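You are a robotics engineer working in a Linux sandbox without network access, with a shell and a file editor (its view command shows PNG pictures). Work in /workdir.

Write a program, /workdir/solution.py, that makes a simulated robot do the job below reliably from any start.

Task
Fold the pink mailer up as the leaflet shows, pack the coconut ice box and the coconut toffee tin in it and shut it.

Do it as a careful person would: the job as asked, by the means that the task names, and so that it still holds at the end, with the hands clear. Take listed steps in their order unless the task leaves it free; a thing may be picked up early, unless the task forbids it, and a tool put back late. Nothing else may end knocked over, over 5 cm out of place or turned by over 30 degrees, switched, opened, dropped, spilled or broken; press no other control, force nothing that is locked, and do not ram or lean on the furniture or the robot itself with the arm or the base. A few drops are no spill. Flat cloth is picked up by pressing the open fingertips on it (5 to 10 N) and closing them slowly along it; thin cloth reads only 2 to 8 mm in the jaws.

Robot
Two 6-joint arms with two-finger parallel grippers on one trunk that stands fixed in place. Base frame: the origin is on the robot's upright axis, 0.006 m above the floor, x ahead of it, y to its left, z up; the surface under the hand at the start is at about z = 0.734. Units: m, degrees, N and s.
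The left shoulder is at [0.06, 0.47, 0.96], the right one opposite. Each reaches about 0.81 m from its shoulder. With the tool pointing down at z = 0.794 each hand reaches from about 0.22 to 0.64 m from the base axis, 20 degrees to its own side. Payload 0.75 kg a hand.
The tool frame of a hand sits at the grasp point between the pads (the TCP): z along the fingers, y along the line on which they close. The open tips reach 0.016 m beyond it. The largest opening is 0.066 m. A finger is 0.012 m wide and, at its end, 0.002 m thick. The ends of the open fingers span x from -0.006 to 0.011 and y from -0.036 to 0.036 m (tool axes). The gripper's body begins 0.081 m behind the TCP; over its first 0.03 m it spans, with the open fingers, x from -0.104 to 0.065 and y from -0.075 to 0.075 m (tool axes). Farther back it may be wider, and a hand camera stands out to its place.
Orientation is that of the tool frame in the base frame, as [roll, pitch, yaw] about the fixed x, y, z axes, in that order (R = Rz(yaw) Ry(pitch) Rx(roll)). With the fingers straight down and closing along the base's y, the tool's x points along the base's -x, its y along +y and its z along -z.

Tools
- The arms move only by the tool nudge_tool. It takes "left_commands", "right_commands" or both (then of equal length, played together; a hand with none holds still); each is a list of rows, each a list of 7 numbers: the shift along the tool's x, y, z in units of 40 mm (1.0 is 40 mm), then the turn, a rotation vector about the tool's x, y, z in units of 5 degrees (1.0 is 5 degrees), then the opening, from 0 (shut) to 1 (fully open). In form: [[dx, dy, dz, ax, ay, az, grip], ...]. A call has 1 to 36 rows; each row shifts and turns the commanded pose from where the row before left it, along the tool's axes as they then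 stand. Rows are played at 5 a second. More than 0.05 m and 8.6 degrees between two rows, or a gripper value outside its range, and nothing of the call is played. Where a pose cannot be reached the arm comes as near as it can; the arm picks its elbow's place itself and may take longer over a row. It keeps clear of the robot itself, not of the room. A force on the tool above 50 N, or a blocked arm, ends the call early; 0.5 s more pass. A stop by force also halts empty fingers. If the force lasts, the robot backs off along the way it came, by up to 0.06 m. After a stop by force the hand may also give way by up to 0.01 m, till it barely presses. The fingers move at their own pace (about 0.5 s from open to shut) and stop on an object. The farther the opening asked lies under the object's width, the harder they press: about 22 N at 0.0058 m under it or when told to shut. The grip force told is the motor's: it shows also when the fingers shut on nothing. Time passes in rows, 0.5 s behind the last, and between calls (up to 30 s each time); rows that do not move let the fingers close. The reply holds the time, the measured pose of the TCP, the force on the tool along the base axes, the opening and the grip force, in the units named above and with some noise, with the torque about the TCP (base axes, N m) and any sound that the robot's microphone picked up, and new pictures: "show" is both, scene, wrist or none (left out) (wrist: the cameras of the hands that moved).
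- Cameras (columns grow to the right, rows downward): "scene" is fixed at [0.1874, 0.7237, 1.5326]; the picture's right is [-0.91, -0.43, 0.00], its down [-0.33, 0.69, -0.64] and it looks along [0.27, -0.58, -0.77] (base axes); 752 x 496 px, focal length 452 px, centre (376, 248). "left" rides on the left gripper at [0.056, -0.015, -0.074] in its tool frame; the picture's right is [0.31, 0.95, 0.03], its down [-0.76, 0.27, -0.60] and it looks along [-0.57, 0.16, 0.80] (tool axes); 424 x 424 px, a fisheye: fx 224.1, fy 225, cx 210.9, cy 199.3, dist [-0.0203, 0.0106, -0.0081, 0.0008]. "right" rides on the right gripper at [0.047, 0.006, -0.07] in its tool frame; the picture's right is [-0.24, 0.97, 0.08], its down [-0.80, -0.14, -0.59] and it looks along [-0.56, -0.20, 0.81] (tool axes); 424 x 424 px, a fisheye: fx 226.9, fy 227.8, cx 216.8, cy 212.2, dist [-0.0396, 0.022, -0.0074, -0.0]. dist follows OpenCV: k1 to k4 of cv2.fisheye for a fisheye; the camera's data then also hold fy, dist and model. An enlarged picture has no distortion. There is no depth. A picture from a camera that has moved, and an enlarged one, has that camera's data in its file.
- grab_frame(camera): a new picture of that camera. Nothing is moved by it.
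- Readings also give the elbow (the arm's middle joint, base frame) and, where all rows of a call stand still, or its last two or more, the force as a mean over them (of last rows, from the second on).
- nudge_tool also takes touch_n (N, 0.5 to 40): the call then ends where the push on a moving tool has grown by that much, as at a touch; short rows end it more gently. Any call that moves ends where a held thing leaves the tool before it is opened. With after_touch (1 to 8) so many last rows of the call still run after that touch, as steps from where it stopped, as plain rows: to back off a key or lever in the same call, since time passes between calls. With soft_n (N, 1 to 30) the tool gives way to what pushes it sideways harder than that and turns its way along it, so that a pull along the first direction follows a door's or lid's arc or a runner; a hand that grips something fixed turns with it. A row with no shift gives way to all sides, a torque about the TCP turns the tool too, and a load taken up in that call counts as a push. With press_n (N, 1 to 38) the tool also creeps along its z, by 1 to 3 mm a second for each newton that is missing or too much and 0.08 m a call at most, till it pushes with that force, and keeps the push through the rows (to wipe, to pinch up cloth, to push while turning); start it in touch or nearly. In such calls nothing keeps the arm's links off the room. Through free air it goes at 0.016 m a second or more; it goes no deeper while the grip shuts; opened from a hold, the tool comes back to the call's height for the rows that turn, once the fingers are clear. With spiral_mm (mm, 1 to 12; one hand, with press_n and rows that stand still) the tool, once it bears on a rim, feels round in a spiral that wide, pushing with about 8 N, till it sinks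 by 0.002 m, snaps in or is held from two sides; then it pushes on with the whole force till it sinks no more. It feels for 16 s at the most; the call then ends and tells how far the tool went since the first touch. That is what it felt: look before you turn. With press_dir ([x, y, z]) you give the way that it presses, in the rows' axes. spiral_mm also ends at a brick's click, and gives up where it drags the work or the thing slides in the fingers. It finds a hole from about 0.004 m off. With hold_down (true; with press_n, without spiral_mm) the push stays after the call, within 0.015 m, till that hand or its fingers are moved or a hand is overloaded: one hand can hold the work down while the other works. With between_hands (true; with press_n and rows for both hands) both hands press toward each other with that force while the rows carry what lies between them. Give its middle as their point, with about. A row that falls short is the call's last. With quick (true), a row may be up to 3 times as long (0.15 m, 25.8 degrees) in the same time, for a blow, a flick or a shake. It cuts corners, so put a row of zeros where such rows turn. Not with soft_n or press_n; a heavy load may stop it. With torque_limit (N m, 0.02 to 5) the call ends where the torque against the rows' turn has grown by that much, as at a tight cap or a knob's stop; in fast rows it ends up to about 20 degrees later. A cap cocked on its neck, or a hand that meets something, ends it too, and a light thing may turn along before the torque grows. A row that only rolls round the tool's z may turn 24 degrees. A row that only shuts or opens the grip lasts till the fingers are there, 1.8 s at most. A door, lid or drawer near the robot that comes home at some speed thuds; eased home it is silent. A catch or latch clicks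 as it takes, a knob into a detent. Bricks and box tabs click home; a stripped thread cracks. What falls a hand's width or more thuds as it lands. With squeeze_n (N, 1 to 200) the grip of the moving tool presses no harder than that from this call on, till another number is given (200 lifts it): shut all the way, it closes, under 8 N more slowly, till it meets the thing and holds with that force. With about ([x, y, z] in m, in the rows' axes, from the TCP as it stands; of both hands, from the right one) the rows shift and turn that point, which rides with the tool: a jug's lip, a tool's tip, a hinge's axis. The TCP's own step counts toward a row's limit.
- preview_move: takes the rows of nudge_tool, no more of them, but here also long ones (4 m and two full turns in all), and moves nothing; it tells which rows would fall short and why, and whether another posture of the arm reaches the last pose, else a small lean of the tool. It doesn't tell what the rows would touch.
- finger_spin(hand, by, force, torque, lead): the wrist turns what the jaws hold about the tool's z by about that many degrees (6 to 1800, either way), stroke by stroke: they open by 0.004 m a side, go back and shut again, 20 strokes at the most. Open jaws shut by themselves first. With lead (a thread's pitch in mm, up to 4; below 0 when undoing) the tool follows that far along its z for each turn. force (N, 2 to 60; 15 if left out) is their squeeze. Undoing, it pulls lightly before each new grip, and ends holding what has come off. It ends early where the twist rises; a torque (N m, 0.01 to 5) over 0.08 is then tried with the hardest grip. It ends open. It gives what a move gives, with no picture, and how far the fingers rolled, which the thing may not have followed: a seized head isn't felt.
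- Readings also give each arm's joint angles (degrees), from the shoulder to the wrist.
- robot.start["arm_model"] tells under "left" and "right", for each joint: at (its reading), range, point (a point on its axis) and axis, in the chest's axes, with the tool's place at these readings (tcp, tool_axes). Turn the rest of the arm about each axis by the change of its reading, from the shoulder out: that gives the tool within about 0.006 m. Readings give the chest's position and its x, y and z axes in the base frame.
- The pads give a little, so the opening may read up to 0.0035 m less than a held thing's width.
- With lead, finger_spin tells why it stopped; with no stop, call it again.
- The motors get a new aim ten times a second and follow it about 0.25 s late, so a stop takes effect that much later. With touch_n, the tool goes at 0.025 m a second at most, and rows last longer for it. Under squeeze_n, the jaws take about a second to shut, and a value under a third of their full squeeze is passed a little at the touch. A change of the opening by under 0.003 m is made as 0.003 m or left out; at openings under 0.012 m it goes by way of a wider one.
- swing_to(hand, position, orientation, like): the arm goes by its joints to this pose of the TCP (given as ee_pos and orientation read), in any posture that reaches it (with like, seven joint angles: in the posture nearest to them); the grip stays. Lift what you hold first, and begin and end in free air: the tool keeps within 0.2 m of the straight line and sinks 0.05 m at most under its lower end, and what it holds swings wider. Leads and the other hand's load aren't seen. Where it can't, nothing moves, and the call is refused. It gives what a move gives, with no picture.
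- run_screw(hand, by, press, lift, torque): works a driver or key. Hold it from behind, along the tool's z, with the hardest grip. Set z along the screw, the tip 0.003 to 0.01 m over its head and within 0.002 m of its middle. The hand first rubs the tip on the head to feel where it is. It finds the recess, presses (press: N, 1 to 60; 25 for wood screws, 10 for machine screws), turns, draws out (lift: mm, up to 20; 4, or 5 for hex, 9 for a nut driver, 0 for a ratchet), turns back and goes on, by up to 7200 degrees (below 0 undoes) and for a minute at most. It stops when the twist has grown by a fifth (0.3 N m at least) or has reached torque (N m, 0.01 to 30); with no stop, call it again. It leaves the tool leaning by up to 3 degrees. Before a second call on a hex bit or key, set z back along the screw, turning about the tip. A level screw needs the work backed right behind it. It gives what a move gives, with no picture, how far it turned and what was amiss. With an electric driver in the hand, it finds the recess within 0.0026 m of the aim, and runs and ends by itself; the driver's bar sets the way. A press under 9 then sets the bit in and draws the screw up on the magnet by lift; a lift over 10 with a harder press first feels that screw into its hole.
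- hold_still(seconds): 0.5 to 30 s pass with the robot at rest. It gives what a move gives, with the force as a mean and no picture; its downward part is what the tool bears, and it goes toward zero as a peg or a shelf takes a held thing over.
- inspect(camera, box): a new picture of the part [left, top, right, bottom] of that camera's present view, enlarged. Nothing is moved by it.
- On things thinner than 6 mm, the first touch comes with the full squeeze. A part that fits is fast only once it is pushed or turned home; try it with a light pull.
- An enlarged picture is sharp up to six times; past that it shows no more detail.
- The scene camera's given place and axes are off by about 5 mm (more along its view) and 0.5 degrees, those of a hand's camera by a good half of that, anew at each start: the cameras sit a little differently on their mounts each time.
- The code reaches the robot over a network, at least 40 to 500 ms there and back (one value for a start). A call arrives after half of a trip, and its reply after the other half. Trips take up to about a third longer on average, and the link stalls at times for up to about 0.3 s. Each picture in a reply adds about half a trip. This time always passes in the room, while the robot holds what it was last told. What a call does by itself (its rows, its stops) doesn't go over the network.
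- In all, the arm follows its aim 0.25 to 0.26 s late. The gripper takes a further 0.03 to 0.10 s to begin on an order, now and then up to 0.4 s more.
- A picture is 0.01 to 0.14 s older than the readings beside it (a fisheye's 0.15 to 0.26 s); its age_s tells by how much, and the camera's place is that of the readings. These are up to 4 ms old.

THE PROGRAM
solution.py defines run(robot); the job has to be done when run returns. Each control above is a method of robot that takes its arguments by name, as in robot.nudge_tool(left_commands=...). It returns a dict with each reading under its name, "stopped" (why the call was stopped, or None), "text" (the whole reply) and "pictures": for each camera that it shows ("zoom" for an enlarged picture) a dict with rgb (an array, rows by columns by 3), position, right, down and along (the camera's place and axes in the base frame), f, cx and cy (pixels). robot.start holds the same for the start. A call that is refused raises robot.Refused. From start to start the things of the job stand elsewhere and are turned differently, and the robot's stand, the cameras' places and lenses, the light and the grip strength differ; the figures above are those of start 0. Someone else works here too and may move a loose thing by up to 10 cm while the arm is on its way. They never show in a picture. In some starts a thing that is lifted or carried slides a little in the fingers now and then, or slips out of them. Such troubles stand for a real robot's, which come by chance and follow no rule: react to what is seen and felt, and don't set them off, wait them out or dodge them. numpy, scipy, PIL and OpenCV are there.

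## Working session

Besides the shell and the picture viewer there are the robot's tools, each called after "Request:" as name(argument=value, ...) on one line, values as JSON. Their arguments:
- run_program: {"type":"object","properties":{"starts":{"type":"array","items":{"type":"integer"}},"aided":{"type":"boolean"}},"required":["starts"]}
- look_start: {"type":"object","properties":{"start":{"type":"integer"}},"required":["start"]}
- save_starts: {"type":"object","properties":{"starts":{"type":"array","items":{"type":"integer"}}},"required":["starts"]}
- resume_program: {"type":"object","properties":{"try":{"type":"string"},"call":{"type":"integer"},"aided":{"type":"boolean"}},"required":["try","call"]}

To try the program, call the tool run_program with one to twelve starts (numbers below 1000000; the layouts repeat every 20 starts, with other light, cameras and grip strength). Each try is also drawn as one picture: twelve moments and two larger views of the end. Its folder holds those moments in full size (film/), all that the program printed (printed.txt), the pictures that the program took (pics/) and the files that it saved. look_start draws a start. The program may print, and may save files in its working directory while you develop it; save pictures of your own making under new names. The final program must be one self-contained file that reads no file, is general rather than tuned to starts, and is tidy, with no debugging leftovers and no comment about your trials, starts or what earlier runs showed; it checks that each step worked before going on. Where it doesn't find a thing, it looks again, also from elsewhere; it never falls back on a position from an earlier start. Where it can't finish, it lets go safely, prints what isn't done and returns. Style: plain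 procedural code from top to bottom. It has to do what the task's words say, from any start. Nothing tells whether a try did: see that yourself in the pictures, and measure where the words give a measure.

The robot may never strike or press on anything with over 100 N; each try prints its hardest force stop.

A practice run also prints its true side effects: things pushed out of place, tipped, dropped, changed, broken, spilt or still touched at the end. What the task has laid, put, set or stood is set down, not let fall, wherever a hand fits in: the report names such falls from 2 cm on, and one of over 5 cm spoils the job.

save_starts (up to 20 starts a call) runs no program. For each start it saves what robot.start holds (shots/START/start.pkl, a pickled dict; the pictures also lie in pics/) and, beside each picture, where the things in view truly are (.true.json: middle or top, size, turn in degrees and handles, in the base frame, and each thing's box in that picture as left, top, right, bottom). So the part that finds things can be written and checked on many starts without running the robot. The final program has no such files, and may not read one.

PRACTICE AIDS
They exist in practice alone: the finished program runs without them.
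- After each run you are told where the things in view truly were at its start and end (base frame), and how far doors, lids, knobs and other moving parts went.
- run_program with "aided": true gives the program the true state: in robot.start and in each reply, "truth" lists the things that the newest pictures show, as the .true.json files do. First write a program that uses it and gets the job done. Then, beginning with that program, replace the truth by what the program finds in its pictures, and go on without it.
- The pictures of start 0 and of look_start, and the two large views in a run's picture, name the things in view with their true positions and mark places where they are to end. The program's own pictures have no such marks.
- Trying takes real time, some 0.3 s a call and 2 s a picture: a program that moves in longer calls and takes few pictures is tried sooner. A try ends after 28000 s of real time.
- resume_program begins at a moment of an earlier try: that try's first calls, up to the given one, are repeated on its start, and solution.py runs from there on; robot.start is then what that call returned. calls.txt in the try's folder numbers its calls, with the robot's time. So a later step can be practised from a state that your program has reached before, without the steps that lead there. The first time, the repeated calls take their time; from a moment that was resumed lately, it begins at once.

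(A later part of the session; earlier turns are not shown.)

```bash
cd /workdir; ./S 081; ./W 081; ./C 081
```

```text
== 81_start100 ['0.69'] {'lift_ear': 3, 'shut_lid': 0} roll 7 looks 47 0 ice 7.1 32.4 5 tin 9.3 -32.5  
== 81_start101 ['0.72'] {'shut_lid': 0} roll 4 looks 46 0 ice 5.9 28.7 3 tin 7.9 -33.7  
== 81_start102 ['0.71'] {'fold_wing': 0, 'crease_tuck': 0, 'shut_lid': 0, 'grip_sweet': 0, 'lower_sweet': 0} roll 4 looks 35 0 ice None tin None lid=1 RW=1
   TROUBLE 361 RuntimeError('the toffee tin is not to be seen') ['pack', 'locate']
   TROUBLE 392 RuntimeError('the toffee tin is not to be seen') ['pack', 'locate']
   TROUBLE 423 RuntimeError('the toffee tin is not to be seen') ['pack', 'locate']
   TROUBLE 454 RuntimeError('the toffee tin is not to be seen') ['pack', 'locate']
== 81_start103 ['0.72'] {'shift_blank': 4, 'shut_lid': 0} roll 4 looks 48 0 ice 11.2 32.6 4 tin 7.3 -28.4  
== 081_start94 ['0.71'] {'shut_lid': 0} roll 4 looks 46 0 ice 3.9 30. 6 tin 2. -28.8  
== 081_start95 ['1.25'] {'lift_ear': 5, 'regain_side': 1, 'shut_lid': 0} roll 6 looks 53 0 ice 4.7 30.1 6 tin 5.8 -26.7  
   TROUBLE 308 Refused('it found no way there; nothing moved') ['lock_side', 'roll_side', 'move', 'play']
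   TROUBLE 573 RuntimeError('the lid does not go home') ['shut_mailer', 'press_lid', 'check']
== 081_start96 ['0.84'] {'shift_blank': 0, 'raise_side': 3, 'regain_side': 5, 'shut_lid': 0} roll 37 looks 63 13 ice 6.5 33.3 5 tin 8.1 -37.6  
   TROUBLE 351 RuntimeError('the right wall springs open') ['lock_side']
== 081_start97 ['1.18'] {'shut_lid': 0} roll 4 looks 46 0 ice 5.4 35.2 7 tin 8.7 -32.9  
== 081_start98 ['0.99'] {'lift_ear': 3, 'shut_lid': 0} roll 4 looks 47 0 ice 9.7 32. 4 tin 3.8 -34.5  
== 081_start99 ['0.8'] {'shut_lid': 0} roll 4 looks 46 0 ice 8.6 30.9 3 tin 7.2 -31.4  
81 100 RW 152 v88 89 95 97 89 | LW 158 v100 93
81 101 RW 153 v100 90 95 98 90 | LW 150 v88 88 89
81 103 RW 153 v90 90 93 96 90 | LW 154 v91 91
081 94 RW 150 v88 88 95 98 88 89 | LW 150 v88 88 89
081 95 RW 157 92 v100 92 95 92 | LW 154 v90 91 90
081 96 RW 153 v90 90 96 98 90 | LW 156 v100 92
081 97 RW 146 v87 87 96 100 87 89 | LW 150 v88 88 89
081 98 RW 151 v88 88 94 96 88 89 | LW 152 v100 89
081 99 RW 152 v84 84 94 84 89 | LW 153 v90 90
81_start100 cyc3 click1 T['82'] | seat click0 | cyc2 click1 T['81'] | seat click0
81_start101 cyc2 click1 T['87'] | seat click0 | cyc1 click1 T['91'] | seat click0
81_start102 cyc2 click1 T['93'] | seat click0 | cyc1 click1 T['93'] | seat click0
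81_start103 cyc2 click1 T['79'] | seat click0 | cyc1 click1 T['81'] | seat click0
081_start94 cyc2 click1 T['81'] | seat click0 | cyc1 click1 T['82'] | seat click0
081_start95 cyc0 click0 T['94'] | cyc1 click1RR T['80'] | seat click0 | cyc1 click1 T['81'] | seat click0
081_start96 cyc3 click0RRRRRRRR T['42'] | cyc16 click1RRRRR T['78'] | seat click0 | cyc1 click1 T['80'] | seat click0
081_start97 cyc1 click1 T['82'] | seat click0 | cyc1 click1 T['82'] | seat click0
081_start98 cyc2 click1 T['80'] | seat click0 | cyc1 click1 T['80'] | seat click0
081_start99 cyc2 click1 T['93'] | seat click0 | cyc1 click1 T['93'] | seat click0
```

```bash
cd /workdir; wc -l src/*.py; cat src/40_vision.py
```

```text
   92 src/10_geometry.py
  188 src/20_arms.py
   72 src/30_mailer.py
  247 src/40_vision.py
  166 src/50_moves.py
  139 src/55_look.py
  300 src/60_fold.py
  111 src/65_pack.py
  106 src/70_shut.py
  273 src/80_job.py
   97 src/dev.py
   13 src/x1.py
   26 src/x2.py
 1830 total
# ---------------------------------------------------------------- pictures

LETTER_SIZE = cv2.getStructuringElement(cv2.MORPH_ELLIPSE, (17, 17))       # print up to this size is painted over


def told_camera(picture):
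    return pose(1000 * np.array(picture['position']), squared_up([picture[k] for k in ('right', 'down', 'along')]))


def project(picture, points):
    """Pixels of points given in the camera's axes."""
    centre = [picture['cx'], picture['cy']]
    if 'dist' not in picture:
        return points[..., :2] / np.maximum(points[..., 2:], 1) * picture['f'] + centre
    r = norm(points[..., :2], axis=-1, keepdims=True) + 1e-9
    angle = np.arctan2(r, points[..., 2:])
    bent = angle * np.polyval([*picture['dist'][::-1], 1], np.minimum(angle, 1.3) ** 2)
    return points[..., :2] / r * bent * [picture['f'], picture['fy']] + centre


def seen(picture, points):
    return project(picture, apply(inv(picture['pose']), points))


def sample(image, pixels):
    return cv2.remap(image, np.float32(pixels[..., 0]), np.float32(pixels[..., 1]), cv2.INTER_LINEAR)


def clear_view(picture, brightness, camera, gap):
    """The mask of what lies within the lens's circle and not behind the hand's own fingers."""
    clear = np.zeros(brightness.shape, np.uint8)
    cv2.fillConvexPoly(clear, cv2.convexHull(cv2.findNonZero(np.uint8(cv2.blur(brightness, (5, 5)) > 14))), 1)
    for s in (1, -1):
        finger = np.array([(3 + k * half, s * (gap / 2 + out), TIP - back) for back, half, thick in FINGER
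                           for k in (1, -1) for out in (0, thick)])
        finger = np.vstack([np.linspace(corner, finger, 4).reshape(-1, 3) for corner in finger])
        cv2.fillConvexPoly(clear, cv2.convexHull(np.int32(project(picture, apply(inv(camera), finger)))), 0)
    return np.float32(cv2.erode(clear, np.ones((7, 7))))


def develop(picture, camera, gap, tints):
    """Add maps of the things' colours and their votes: +1 for that colour, -1 for another, 0 where unseen.

    `tints` are how pink the card and how ruddy the table look to this camera; without them they are measured.
    """
    smooth = cv2.GaussianBlur(picture['rgb'].astype(np.float32), (0, 0), 0.8)
    red, green, blue = np.log(smooth + 8).transpose(2, 0, 1)
    clear, light = clear_view(picture, smooth.max(2), camera, gap), smooth.max(2) / np.percentile(smooth.max(2), 75)
    pink, ruddy, lit = 0.6 * red + blue - 1.6 * green, red - green, light * clear > 0.6
    if tints is None:
        card = np.percentile(pink[light * clear > 0.4], 97)
        tints = card, np.percentile(ruddy[lit & (pink <= max(card - 0.19, np.median(pink[lit])))], 75)
    brown = 1.2 * (ruddy - tints[1] - 0.11)                             # pink that gets its light from the table
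    grey = np.clip(np.median((red - blue)[lit]) - red + blue, 0, 0.5)   # black that shines under a lamp
    teal, pale = (green - red - np.abs(blue - green) / 2 - 0.25) / 2.5, np.minimum(green, blue)
    maps = dict(pink=np.logaddexp(15 * (pink - tints[0] + 0.14), 15 * brown) / 15 - 0.02,
                teal=cv2.morphologyEx(teal, cv2.MORPH_CLOSE, LETTER_SIZE),
                pale=(pale - cv2.GaussianBlur(pale, (0, 0), 16) - 0.1) / 2.5, dark=grey / 5 - np.log(light + 0.55) / 3)
    votes = {name: np.float32(np.clip(image / 0.06, -1, 1) * clear) for name, image in maps.items()}
    open_view = np.float32(clear * ((light > 0.33) | (cv2.blur(votes['pink'], (5, 5)) > 0)))
    votes['pink'] *= open_view
    picture.update(maps={name: np.float32(image) for name, image in maps.items()}, votes=votes, tints=tints,
                   light=np.float32(light), usable=dict(pink=open_view, teal=clear, pale=clear, dark=clear))


def hand_picture(hand):
    """A picture from a hand's camera, with that camera's true pose."""
    arm = arms[hand]
    wait(0.5)
    picture = world['robot'].grab_frame(camera=hand)['pictures'][hand]
    camera = arm['camera'] @ offset(arm['mount'])
    picture['pose'] = true_tool(hand) @ camera
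    develop(picture, camera, arm['width'], arm['tints'])
    return picture


def search(picture, colour, frame, pieces, reach, turns, step):
    """The level pose round `frame` at which an outline parts this colour best from the rest."""
    pieces = pieces[::len(pieces) // 90 + 1]
    points, eye = pieces.mean(1), apply(inv(frame), picture['pose'][:3, 3])
    outward = 0.8 * step * unit(np.cross(pieces[:, 1] - pieces[:, 0], points - eye) * (1, 1, 0))
    probes, signs = np.vstack([points - outward, points + outward]), np.repeat((1, -1), len(points))
    steps = step * np.arange(-(reach // step), reach // step + 1)
    shifts, options = np.stack(np.meshgrid(steps, steps, 0), -1).reshape(-1, 3), []
    for turn in turns:
        turned = frame @ level_pose((0, 0, 0, turn))
        votes = sample(picture['votes'][colour], seen(picture, apply(turned, probes) + shifts[:, None]))
        score = (votes * signs).mean(1) - 0.03 * norm(shifts, axis=1) / reach - 1e-4 * abs(turn)
        options.append((score.max(), pose(shifts[score.argmax()]) @ turned))
    return max(options, key=lambda option: option[0])[1]


def on_screen(picture, pieces):
    """The middles of an outline's pieces in the picture, and their outward normals."""
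    ends = seen(picture, pieces)
    return ends.mean(1), unit(ends[:, 1] - ends[:, 0])[:, ::-1] * (1, -1)


def colour_edges(picture, colour, pixels, normals, reach):
    """Along each normal, where the colour ends: the distances, and which of them were found."""
    steps = np.arange(-reach - 3, reach + 3.01, 0.5)
    lines = pixels[:, None] + steps[None, :, None] * normals[:, None]
    kernel = np.r_[-6:7] * np.exp(-np.r_[-6:7] ** 2 / 12)
    values = sample(picture['maps'][colour], lines)
    drop = -cv2.filter2D(values, -1, kernel[None] / kernel[7:].sum())[:, 6:-6]
    fair = (sample(picture['usable'][colour], lines[:, 12:]) > 0.9) & (values[:, :-12] > -0.04)
    i, best = np.arange(len(pixels)), np.argmax(drop * fair, 1)
    k = np.clip(best, 1, drop.shape[1] - 2)
    before, peak, after = drop[i, k - 1], drop[i, k], drop[i, k + 1]
    found = (peak > 0.07) & fair[i, k] & (k == best) & (peak >= before) & (peak >= after)
    light = sample(picture['light'], lines) + 0.05
    glare = 0.8 * np.log(light[i, k + 12] / light[i, k])        # blur moves a change of colour to the darker side
    return steps[6:-6][k] + 0.25 * (before - after) / np.minimum(before + after - 2 * peak, -1e-6) + glare, found


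def fit_outline(picture, colour, outline, spread, reaches):
    """Vary a shape within `spread` until its outline lies on the colour's edges.

    outline(x) picks the pieces that show at x and gives a function for their places. The result is x,
    the fit's normal matrix, the number of pieces that lie on an edge and their share of those in view.
    """
    x, free = np.zeros(len(spread)), np.eye(len(spread))[np.flatnonzero(spread)]
    for reach in reaches:
        pieces = outline(x)
        pixels, normals = on_screen(picture, pieces(x))
        if len(pixels) < 15:
            return x, None, 0, 0
        distance, found = colour_edges(picture, colour, pixels, normals, reach)
        edges, usual = pixels + distance[:, None] * normals, max(reach / 6, 0.7)

        def misfit(y):
            across = ((on_screen(picture, pieces(y @ free))[0] - edges) * normals).sum(1)[found] / usual
            return np.r_[usual * np.sign(across) * np.sqrt(np.log1p(across ** 2)), y / (free @ spread)]

        fit = least_squares(misfit, free @ x, x_scale=free @ spread, max_nfev=15, ftol=1e-3)
        x = fit.x @ free
    count = (np.abs(fit.fun[:found.sum()]) < 0.85).sum()
    in_view = sample(picture['usable'][colour], (pixels + 3 * normals)[None]) > 0.9
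    return x, fit.jac.T @ fit.jac, count, count / max(in_view.sum(), 1)


def silhouette(picture, mailer, folds, zoom):
    """The mailer's mask in a picture, and the rims of the faces that it shows, clockwise as seen."""
    eye = apply(inv(mailer), picture['pose'][:3, 3])
    inside = np.array([(eye - m[:3, 3]) @ m[:3, 2] > BOARD / 2 for m in panel_poses(folds).values()])
    rims = np.where(inside[RIM_PANEL, None, None], RIM + (0, 0, BOARD), RIM[:, ::-1] + (0, 0, 0.7))
    corners = np.int32(16 * zoom * seen(picture, apply(mailer, folded(folds, rims)[:, 0])))
    mask = np.zeros(zoom * np.array(picture['rgb'].shape[:2]), np.uint8)
    for panel in range(len(PANELS)):
        cv2.fillPoly(mask, [corners[RIM_PANEL == panel]], 1, shift=4)
    return mask, rims


def mailer_outline(picture, mailer, folds):
    """The pieces of the blank that make the mailer's outline in a picture, and their panels."""
    mask, rims = silhouette(picture, mailer, folds, 3)
    pixels, normals = on_screen(picture, apply(mailer, folded(folds, rims)))
    across = sample(mask, 3 * (pixels[:, None] + np.array([[-2.5], [0.7], [2], [4]]) * normals[:, None]))
    outer = (across == (1, 0, 0, 0)).all(1)
    return rims[outer], RIM_PANEL[outer]


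def search_mailer(picture, mailer, folds, reach, turns, height=70):
    pieces = folded(folds, *mailer_outline(picture, mailer, folds))
    pieces = pieces[pieces[:, 0, 2] < height]
    return search(picture, 'pink', mailer, pieces, reach, turns, 7) if len(pieces) > 15 else mailer


def search_fold(picture, mailer, folds, panel):
    """The angle of a panel that explains the picture best; the expected one where that does not tell."""
    def score(angle):
        mask = silhouette(picture, mailer, {**folds, panel: angle}, 1)[0]
        return (picture['votes']['pink'] * mask).sum() - 1.5 * abs(angle - folds.get(panel, 0))

    return max([folds.get(panel, 0), *range(0, 131, 5 if panel in ('back', 'lid') else 10)], key=score)


def fit_mailer(picture, mailer, folds, spread, slack, reaches):
    """Fit the mailer's pose within `spread` and its folds within `slack`; then as fit_outline."""
    def state(x):
        changes = dict(zip(slack, x[6:]))
        return mailer @ offset(x), {name: folds.get(name, 0) + changes.get(name, 0) for name in PANELS}

    def outline(x):
        pieces = mailer_outline(picture, *state(x))
        return lambda y: apply(state(y)[0], folded(state(y)[1], *pieces))

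    x, *quality = fit_outline(picture, 'pink', outline, np.r_[spread, list(slack.values())], reaches)
    return (*state(x), *quality)


def track_mailer(picture, mailer, folds, loose):
    """The mailer's pose and folds in a picture, how many pieces of its outline bear them out, and their share."""
    fits, loose = [], [*loose] if folds.get('left outer') else ['back', *loose]
    for height in (70, 300):
        found, angles = search_mailer(picture, mailer, folds, 125, range(-20, 21, 5), height), dict(folds)
        for panel in loose + loose if len(loose) > 1 else loose:        # twice, as they hang on each other
            angles[panel] = search_fold(picture, found, angles, panel)
        slack = {name: 15 if 'ear' in name else 5 if name in loose or folds.get(name) else 1.5
                 for name in list(PANELS)[1:]}
        found, angles, _, count, share = fit_mailer(picture, found, angles, (50, 50, 0, 1, 1, 30), slack, (12, 8, 5, 3))
        fits.append((level_pose((*found[:3, 3], heading(found))), angles, count, share))
        if share > 0.85:
            break
    return max(fits, key=lambda fit: fit[2] * fit[3])


def rounded(length, width, radius):
    """The clockwise outline of a rectangle with round corners."""
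    return in_pieces([np.array(corner) * (length / 2 - radius, width / 2 - radius) + (radius * cos(a), radius * sin(a))
                      for k, corner in enumerate(((1, 1), (1, -1), (-1, -1), (-1, 1)))
                      for a in (np.arange(85, 0, -10) if radius else np.zeros(1)) - 90 * k], 5)


# colour, outline of the top, how far that colour runs down the sides, usual width, turns that look different
SHAPES = {'ice box': ('teal', rounded(90, 48, 0), 19, 48, range(0, 180, 9)),
          'toffee tin': ('pale', rounded(51, 51, 25.5), 0, 55.5, [0]),
          'tray': ('dark', rounded(200, 150, 18), 5, 150, range(0, 180, 9))}


def fit_thing(picture, name, near, reach):
    """The likeliest place of a sweet or the tray, with its top at the height of `near` and within `reach` of it."""
    colour, top, depth, width, turns = SHAPES[name]
    frame = search(picture, colour, pose(near), top - (0, 0, depth / 2), reach, turns, 5 + width // 25)

    def sized(pieces, x):
        return apply(frame @ offset(x), pieces * (1 + x[6] + x[7], 1 + x[6], 1))

    def outline(x):
        eye = apply(inv(frame @ offset(x)), picture['pose'][:3, 3])
        side_shows = np.cross(top[:, 1] - top[:, 0], eye - top[:, 0])[:, 2] > 0
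        return lambda y: sized(top - side_shows[:, None, None] * (0, 0, depth), y)

    oblong = len(turns) > 1
    spread = np.array([20, 20, 0, 0, 0, 20 * oblong, 0.1, 0.05 * oblong])
    x, _, count, share = fit_outline(picture, colour, outline, spread, (12, 8, 5, 3))
    if count < 0.55 * len(top) or share < 0.65 or np.abs(x[6:]).max() > 0.18:
        return None
    return dict(top=apply(frame, x[:3]), turn=heading(frame @ offset(x)), width=width * (1 + x[6]),
                outline=sized(top[:, 0], x), shown=count / len(top))


def find_thing(picture, name, near, *reaches):
    fits = [fit_thing(picture, name, near, reach) for reach in reaches]
    return max(filter(None, fits), key=lambda thing: thing['shown'], default=None)
```

```bash
cd /workdir; cat src/10_geometry.py src/20_arms.py src/30_mailer.py
```

```text
"""Fold the pink mailer, pack the coconut ice box and the coconut toffee tin in it, and shut it.

Both hand cameras first look at the flat mailer from many postures, which places it and corrects the arms'
readings. From then on a model of its panels is fitted to the pink outline before and after every step. One
hand holds the mailer while the other folds; each crease is folded so far over that it springs back square.
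STEPS, at the end, lists the job in order.
"""
import re

import cv2
import numpy as np
from scipy.optimize import least_squares
from scipy.spatial.transform import Rotation

# ---------------------------------------------------------------- geometry (mm, degrees)

RAD = np.pi / 180
inv = np.linalg.inv
norm = np.linalg.norm


def sin(a):
    return np.sin(a * RAD)


def cos(a):
    return np.cos(a * RAD)


def unit(v):
    v = np.asarray(v, float)
    return v / np.maximum(norm(v, axis=-1, keepdims=True), 1e-12)


def skew(a):
    return np.array([[0, -a[2], a[1]], [a[2], 0, -a[0]], [-a[1], a[0], 0]])


def rot(axis, angle):
    k = skew(axis)
    return np.eye(3) + sin(angle) * k + (1 - cos(angle)) * k @ k


def rot_z(angle):
    return rot((0, 0, 1), angle)


def pose(p, r=np.eye(3)):
    m = np.eye(4)
    m[:3, :3], m[:3, 3] = r, p
    return m


def offset(x):
    """The pose for a shift x[:3] and a rotation vector x[3:]."""
    return pose(x[:3], rot(unit(x[3:6]), norm(x[3:6])))


def twist(a, b):
    """Shift and rotation vector that lead from pose a to pose b."""
    return np.r_[b[:3, 3] - a[:3, 3], Rotation.from_matrix(b[:3, :3] @ a[:3, :3].T).as_rotvec() / RAD]


def blend(a, b, share):
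    step = twist(a, b) * share
    return pose(a[:3, 3] + step[:3], offset(step)[:3, :3] @ a[:3, :3])


def apply(m, points):
    return np.asarray(points, float) @ m[:3, :3].T + m[:3, 3]


def level_pose(x):
    """The pose for x, y, z and a turn about the upright."""
    return pose(x[:3], rot_z(x[3]))


def heading(m):
    return np.arctan2(m[1, 0], m[0, 0]) / RAD


def squared_up(columns):
    u, _, vt = np.linalg.svd(np.column_stack(columns))
    return u @ vt


def lean(toward, tilt, jaws):
    """Tool axes: the jaws close along azimuth `jaws`, then the wrist leans toward azimuth `toward`."""
    down = rot_z(jaws - 90) @ np.diag([-1.0, 1, -1])
    return rot((-sin(toward), cos(toward), 0), tilt) @ down


# ---------------------------------------------------------------- the arms

HANDS = ('left', 'right')
TIP = 16.0          # the fingertips lie this far beyond the TCP
JAW = 66.0          # widest opening
PARK = np.array([5.0, -18, 105, 0, 80, 5])
FRICTION = np.array([0.19, 0.54, 0.39, 0.18, 0.26, 0.21])     # lag of each joint behind its aim
FRICTION_PER_LOAD = np.array([0, 0.075, 0, 0, 0, 0])
SAG_PER_LOAD = np.array([0, -0.175, -0.10, -0.54, -0.2, 0])
GIVE = np.array([0.35, 0.21, 0.22, 0.3, 0.2, 2.7])           # degrees per N m
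DECK = np.array([180, 833])                                  # front edge and top of the robot's own deck
HAND_BALLS = np.array([(-86, 0, -115, 35), (0, 52, -92, 31), (0, -52, -92, 31), (50, -4, -76, 24), (0, 50, -50, 22),
                       (0, -50, -50, 22), (0, 0, -140, 40), (0, 0, -200, 45)])  # the hand's bulk: centres, radii
FINGER = ((0, 4, 3), (45, 20, 24), (66, 22, 42), (85, 22, 46))  # behind its tip: half its width, its thickness

arms = {}
world = {}


def check(condition, trouble):
    if not condition:
        raise RuntimeError(trouble)


def make_arm(start, hand):
    m, six = start['arm_model'][hand], [0, 1, 3, 4, 5, 6]
    chest = 1000 * np.array(start['chest position'])
    return dict(at=np.array(m['at'])[six], limits=np.array(m['range'])[six],
                point=1000 * np.array(m['point'])[six] + chest, axis=unit(np.array(m['axis'])[six]),
                tool=pose(1000 * np.array(m['tcp']) + chest, squared_up(m['tool_axes'])),
                zero=np.zeros(6), mount=np.zeros(6), way=np.zeros(6), gap=JAW, hold=None)


def forward(arm, q):
    """Tool pose, Jacobian and joint places for the joint angles q."""
    r, t = np.eye(3), np.zeros(3)
    points, axes = np.zeros((6, 3)), np.zeros((6, 3))
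    for i in range(6):
        points[i], axes[i] = r @ arm['point'][i] + t, r @ arm['axis'][i]
        r = r @ rot(arm['axis'][i], q[i] - arm['at'][i])
        t = points[i] - r @ arm['point'][i]
    tool = pose(t, r) @ arm['tool']
    return tool, np.vstack([np.cross(axes, tool[:3, 3] - points).T * RAD, axes.T]), points


def inverse(arm, goal, q):
    """Joint angles near q for the tool pose; the fingertips' place counts more than their lean."""
    low, high = arm['limits'][:, 0] + arm['zero'] + 4, arm['limits'][:, 1] + arm['zero'] - 4
    low[2] = 22
    q, weight = np.clip(q, low, high), np.array([1, 1, 1, 0.3, 0.3, 0.3])
    reach = pose((0, 0, TIP))
    for _ in range(25):
        tool, jac, _ = forward(arm, q)
        miss = twist(tool @ reach, goal @ reach)
        jac[:3] -= skew(tool[:3, 2] * TIP) @ jac[3:] * RAD
        jac *= weight[:, None]
        for _ in range(2):
            step = np.linalg.solve(jac.T @ jac + 0.002 * np.eye(6), jac.T @ (miss * weight))
            jac[:, ((q <= low) & (step < 0)) | ((q >= high) & (step > 0))] = 0
        if np.abs(step).max() < 0.01:
            break
        q = np.clip(q + step * min(1, 20 / np.abs(step).max()), low, high)
    return q, miss


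def gravity_load(arm, q):
    tool, jac, p = forward(arm, q)
    masses = ((0.3 * p[1] + 0.7 * p[2], 7.7, 1), (0.4 * p[2] + 0.6 * p[4], 7.3, 2),
              (0.45 * tool[:3, 3] + 0.55 * p[4], 9.3, 4))
    return sum(weight / 1000 * (np.cross(at - p, (0, 0, -1)) * jac[3:].T).sum(1) * (np.arange(6) <= last)
               for at, weight, last in masses)


def lag(arm, q, way):
    """How far the aim has to lead each joint to keep it moving that way."""
    load = gravity_load(arm, q)
    return way * (FRICTION + FRICTION_PER_LOAD * np.abs(load)) + SAG_PER_LOAD * load


def read_pose(reply, hand):
    return pose(1000 * np.array(reply[hand + '_ee_pos']),
                Rotation.from_euler('xyz', reply[hand + '_orientation'], degrees=True).as_matrix())


def take_readings(reply):
    world['reply'] = reply
    world['clicks'] += reply['text'].count('click')
    for hand, arm in arms.items():
        q = np.delete(reply[hand + '_joint angles'], 2)
        tool, jac, _ = forward(arm, q)
        arm['read_tool'] = read_pose(reply, hand)
        q += np.linalg.solve(jac.T @ jac + 4 * np.eye(6), jac.T @ twist(tool, arm['read_tool']))
        arm['read'] = q
        arm['width'] = 1000 * reply[hand + '_gripper_width']


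def true_joints(arm):
    return arm['read'] + arm['zero']


def true_tool(hand):
    return forward(arms[hand], true_joints(arms[hand]))[0]


def swing_aim(hand, aim, like):
    arm, angles = arms[hand], Rotation.from_matrix(aim[:3, :3]).as_euler('xyz', degrees=True)
    take_readings(world['robot'].swing_to(hand=hand, position=(aim[:3, 3] / 1000).tolist(),
                                          orientation=angles.tolist(), like=np.insert(like, 2, 0).tolist()))
    arm['aim'] = aim
    if world['reply']['stopped']:
        arm.update(aim=arm['read_tool'], q=true_joints(arm))
        check('left the tool' in world['reply']['text'], f'the {hand} arm was stopped in a swing')


def swing(hand, q, splits=2):
    """Swing to a posture, in parts if the arc is too wide; this also makes the robot's aim known."""
    arm = arms[hand]
    read = q - arm['zero']
    way = np.clip((read - arm['read']) / 0.5, -1, 1)
    try:
        swing_aim(hand, forward(arm, read + lag(arm, read, way))[0], read)
    except world['robot'].Refused as refusal:
        if not splits:
            raise RuntimeError(f'the {hand} arm cannot swing there: {refusal}')
        swing(hand, (true_joints(arm) + q) / 2, splits - 1)
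        swing(hand, q, splits - 1)
    arm.update(q=q, way=way)


def wait(seconds):
    take_readings(world['robot'].hold_still(seconds=seconds))


def row_between(a, b, gap):
    step = twist(np.eye(4), inv(a) @ b)
    return [*(step[:3] / 40).tolist(), *(step[3:] / 5).tolist(), float(np.clip(gap / JAW, 0, 1))]


def play(paths, **options):
    """Run the hands together through lists of (true joint angles, jaw gap), one entry a row."""
    plan = []
    state = {hand: {key: arms[hand][key] for key in ('q', 'way', 'aim', 'gap')} for hand in paths}
    for i in range(max(len(path) for path in paths.values())):
        before, state, parts = state, {}, 1
        for hand, path in paths.items():
            arm, old = arms[hand], before[hand]
            q, gap = path[min(i, len(path) - 1)]
            way = np.clip(old['way'] + (q - old['q']) / 0.04, -1, 1)
            read = q - arm['zero']
            aim = forward(arm, read + lag(arm, read, way))[0]
            state[hand] = dict(q=q, way=way, aim=aim, gap=gap)
            step = twist(old['aim'], aim)
            parts = max(parts, int(norm(step[:3]) / 49) + 1, int(norm(step[3:]) / 8.5) + 1)
        for k in range(1, parts):
            plan.append({hand: dict(state[hand], aim=blend(before[hand]['aim'], state[hand]['aim'], k / parts))
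                         for hand in paths})
        plan.append(state)
    while plan:
        chunk = plan[:36 if len(plan) > 72 or len(plan) <= 36 else len(plan) // 2]
        rows = {}
        for hand in paths:
            aims = [arms[hand]['aim']] + [state[hand]['aim'] for state in chunk]
            rows[hand + '_commands'] = [row_between(a, b, state[hand]['gap'])
                                        for a, b, state in zip(aims, aims[1:], chunk)]
        reply = world['robot'].nudge_tool(**rows, **options)
        take_readings(reply)
        let_go = re.search(r'stopped in row (\d+).*left the tool', reply['text'])
        shortfalls = [max(2000 * float(metres), float(degrees))
                      for metres, degrees in re.findall(r'short by ([\d.]+) m and ([\d.]+) degrees', reply['text'])]
        if let_go:
            chunk = chunk[:int(let_go.group(1))]
        for hand, arm in arms.items():
            if reply['stopped'] and hand not in paths:      # a stop also relaxes the arm that holds still
                arm['aim'] = arm['read_tool']
                if arm['hold'] and f'({hand} hand)' not in reply['text']:
                    play({hand: [(arm['q'], arm['gap'])]})
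        for hand in paths:
            arms[hand].update(chunk[-1][hand])
        if let_go or not reply['stopped'] and 0 < max(shortfalls, default=0) < 7:
            for hand in paths:
                swing_aim(hand, arms[hand]['aim'], arms[hand]['read'])
        elif reply['stopped'] or 'hand out of reach' in reply['text']:
            for hand in paths:
                swing(hand, true_joints(arms[hand]))
            raise RuntimeError('an arm was stopped on its way')
        plan = plan[len(chunk):]


# ---------------------------------------------------------------- the mailer
# Its frame lies under the middle of its floor: u runs toward the lid, v to the left, z up.

BOARD = 3.0
ROUGH_TABLE = 738.0         # the table's height to within a centimetre or two; the cameras find it exactly
TRAY_RIM, TRAY_FLOOR, SWEET_HEIGHT = 12.0, 3.5, 19.0
SIDES = {'left': 1, 'right': -1}
OTHER = {'left': 'right', 'right': 'left'}
ENDS = {'back': 1, 'front': -1}
SWEETS = ('ice box', 'toffee tin')


def mirrored(half):
    return half + [(u, -v) for u, v in half[::-1]]


def make_panels():
    """name: (parent, point on the crease, axis of the fold, clockwise outline on the flat blank)"""
    panels = {
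        'floor': (None, (0, 0), (1, 0), mirrored([(-56.5, 83.3), (56.5, 83.3)])),
        'front': ('floor', (-56.5, 0), (0, 1),
                  mirrored([(-109.5, 2), (-112.5, 7.5), (-120, 11), (-120, 80), (-56.5, 80)])),
        'back': ('floor', (56.5, 0), (0, -1), mirrored([(56.5, 80), (119.7, 80)])),
        'lid': ('back', (119.7, 0), (0, -1), mirrored([(119.7, 72.5), (229.7, 72.5)])),
        'tuck': ('lid', (229.7, 0), (0, -1),
                 mirrored([(229.7, 67.5), (268, 67.5), (277, 64.5), (283.5, 58), (286.5, 49)]))}
    ear = [(59.5, 80), (59.5, 129), (64, 132.5), (102, 132.5), (116, 107), (118, 80)]
    inner = [(19, 214.3), (22, 217.7), (37.5, 217.7), (40.5, 214.3), (51.5, 214.3), (53.5, 153.3)]
    wing = [(121.5, 72.5), (127, 88), (137, 102), (151, 115), (168.5, 126.5), (203.5, 126.5), (222.5, 72.5)]
    for side, s in SIDES.items():
        for name, parent, crease, outline in (
                ('front ear', 'front', 80, [(-u, v) for u, v in ear[::-1]]),
                ('back ear', 'back', 80, ear),
                ('outer', 'floor', 83.3,
                 [(-56.5, 83.3), (-57.8, 90), (-57.8, 146.5), (57.8, 146.5), (57.8, 90), (56.5, 83.3)]),
                ('top', side + ' outer', 146.5, [(-54, 146.5), (-54, 153.3), (54, 153.3), (54, 146.5)]),
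                ('inner', side + ' top', 153.3, [(-u, v) for u, v in inner[::-1]] + inner),
                ('wing', 'lid', 72.5, wing)):
            panels[side + ' ' + name] = (parent, (0, s * crease), (s, 0), [(u, s * v) for u, v in outline][::s])
    return panels


PANELS = make_panels()


def panel_poses(folds):
    """For each panel, the pose that takes it from the flat blank to where these folds put it."""
    poses = {}
    for name, (parent, point, axis, _) in PANELS.items():
        r, pivot = rot((*axis, 0), folds.get(name, 0)), np.array([*point, BOARD / 2])
        poses[name] = poses.get(parent, np.eye(4)) @ pose(pivot - r @ pivot, r)
    return poses


def in_pieces(corners, step):
    """A closed outline as short pieces: (pieces, two ends, xyz)."""
    ends = np.vstack([np.linspace(a, b, int(norm(b - a) / step) + 1, endpoint=False)
                      for a, b in zip(np.array(corners), np.roll(corners, -1, 0))])
    ends = np.c_[ends, np.zeros(len(ends))]
    return np.stack([ends, np.roll(ends, -1, 0)], 1)


RIMS = [in_pieces(panel[3], 6) for panel in PANELS.values()]
RIM, RIM_PANEL = np.vstack(RIMS), np.repeat(np.arange(len(RIMS)), [len(rim) for rim in RIMS])


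def folded(folds, pieces=RIM, panels=RIM_PANEL):
    """Where these folds put pieces of the flat blank."""
    poses = np.array(list(panel_poses(folds).values()))[panels]
    return pieces @ poses[:, :3, :3].transpose(0, 2, 1) + poses[:, None, :3, 3]
```

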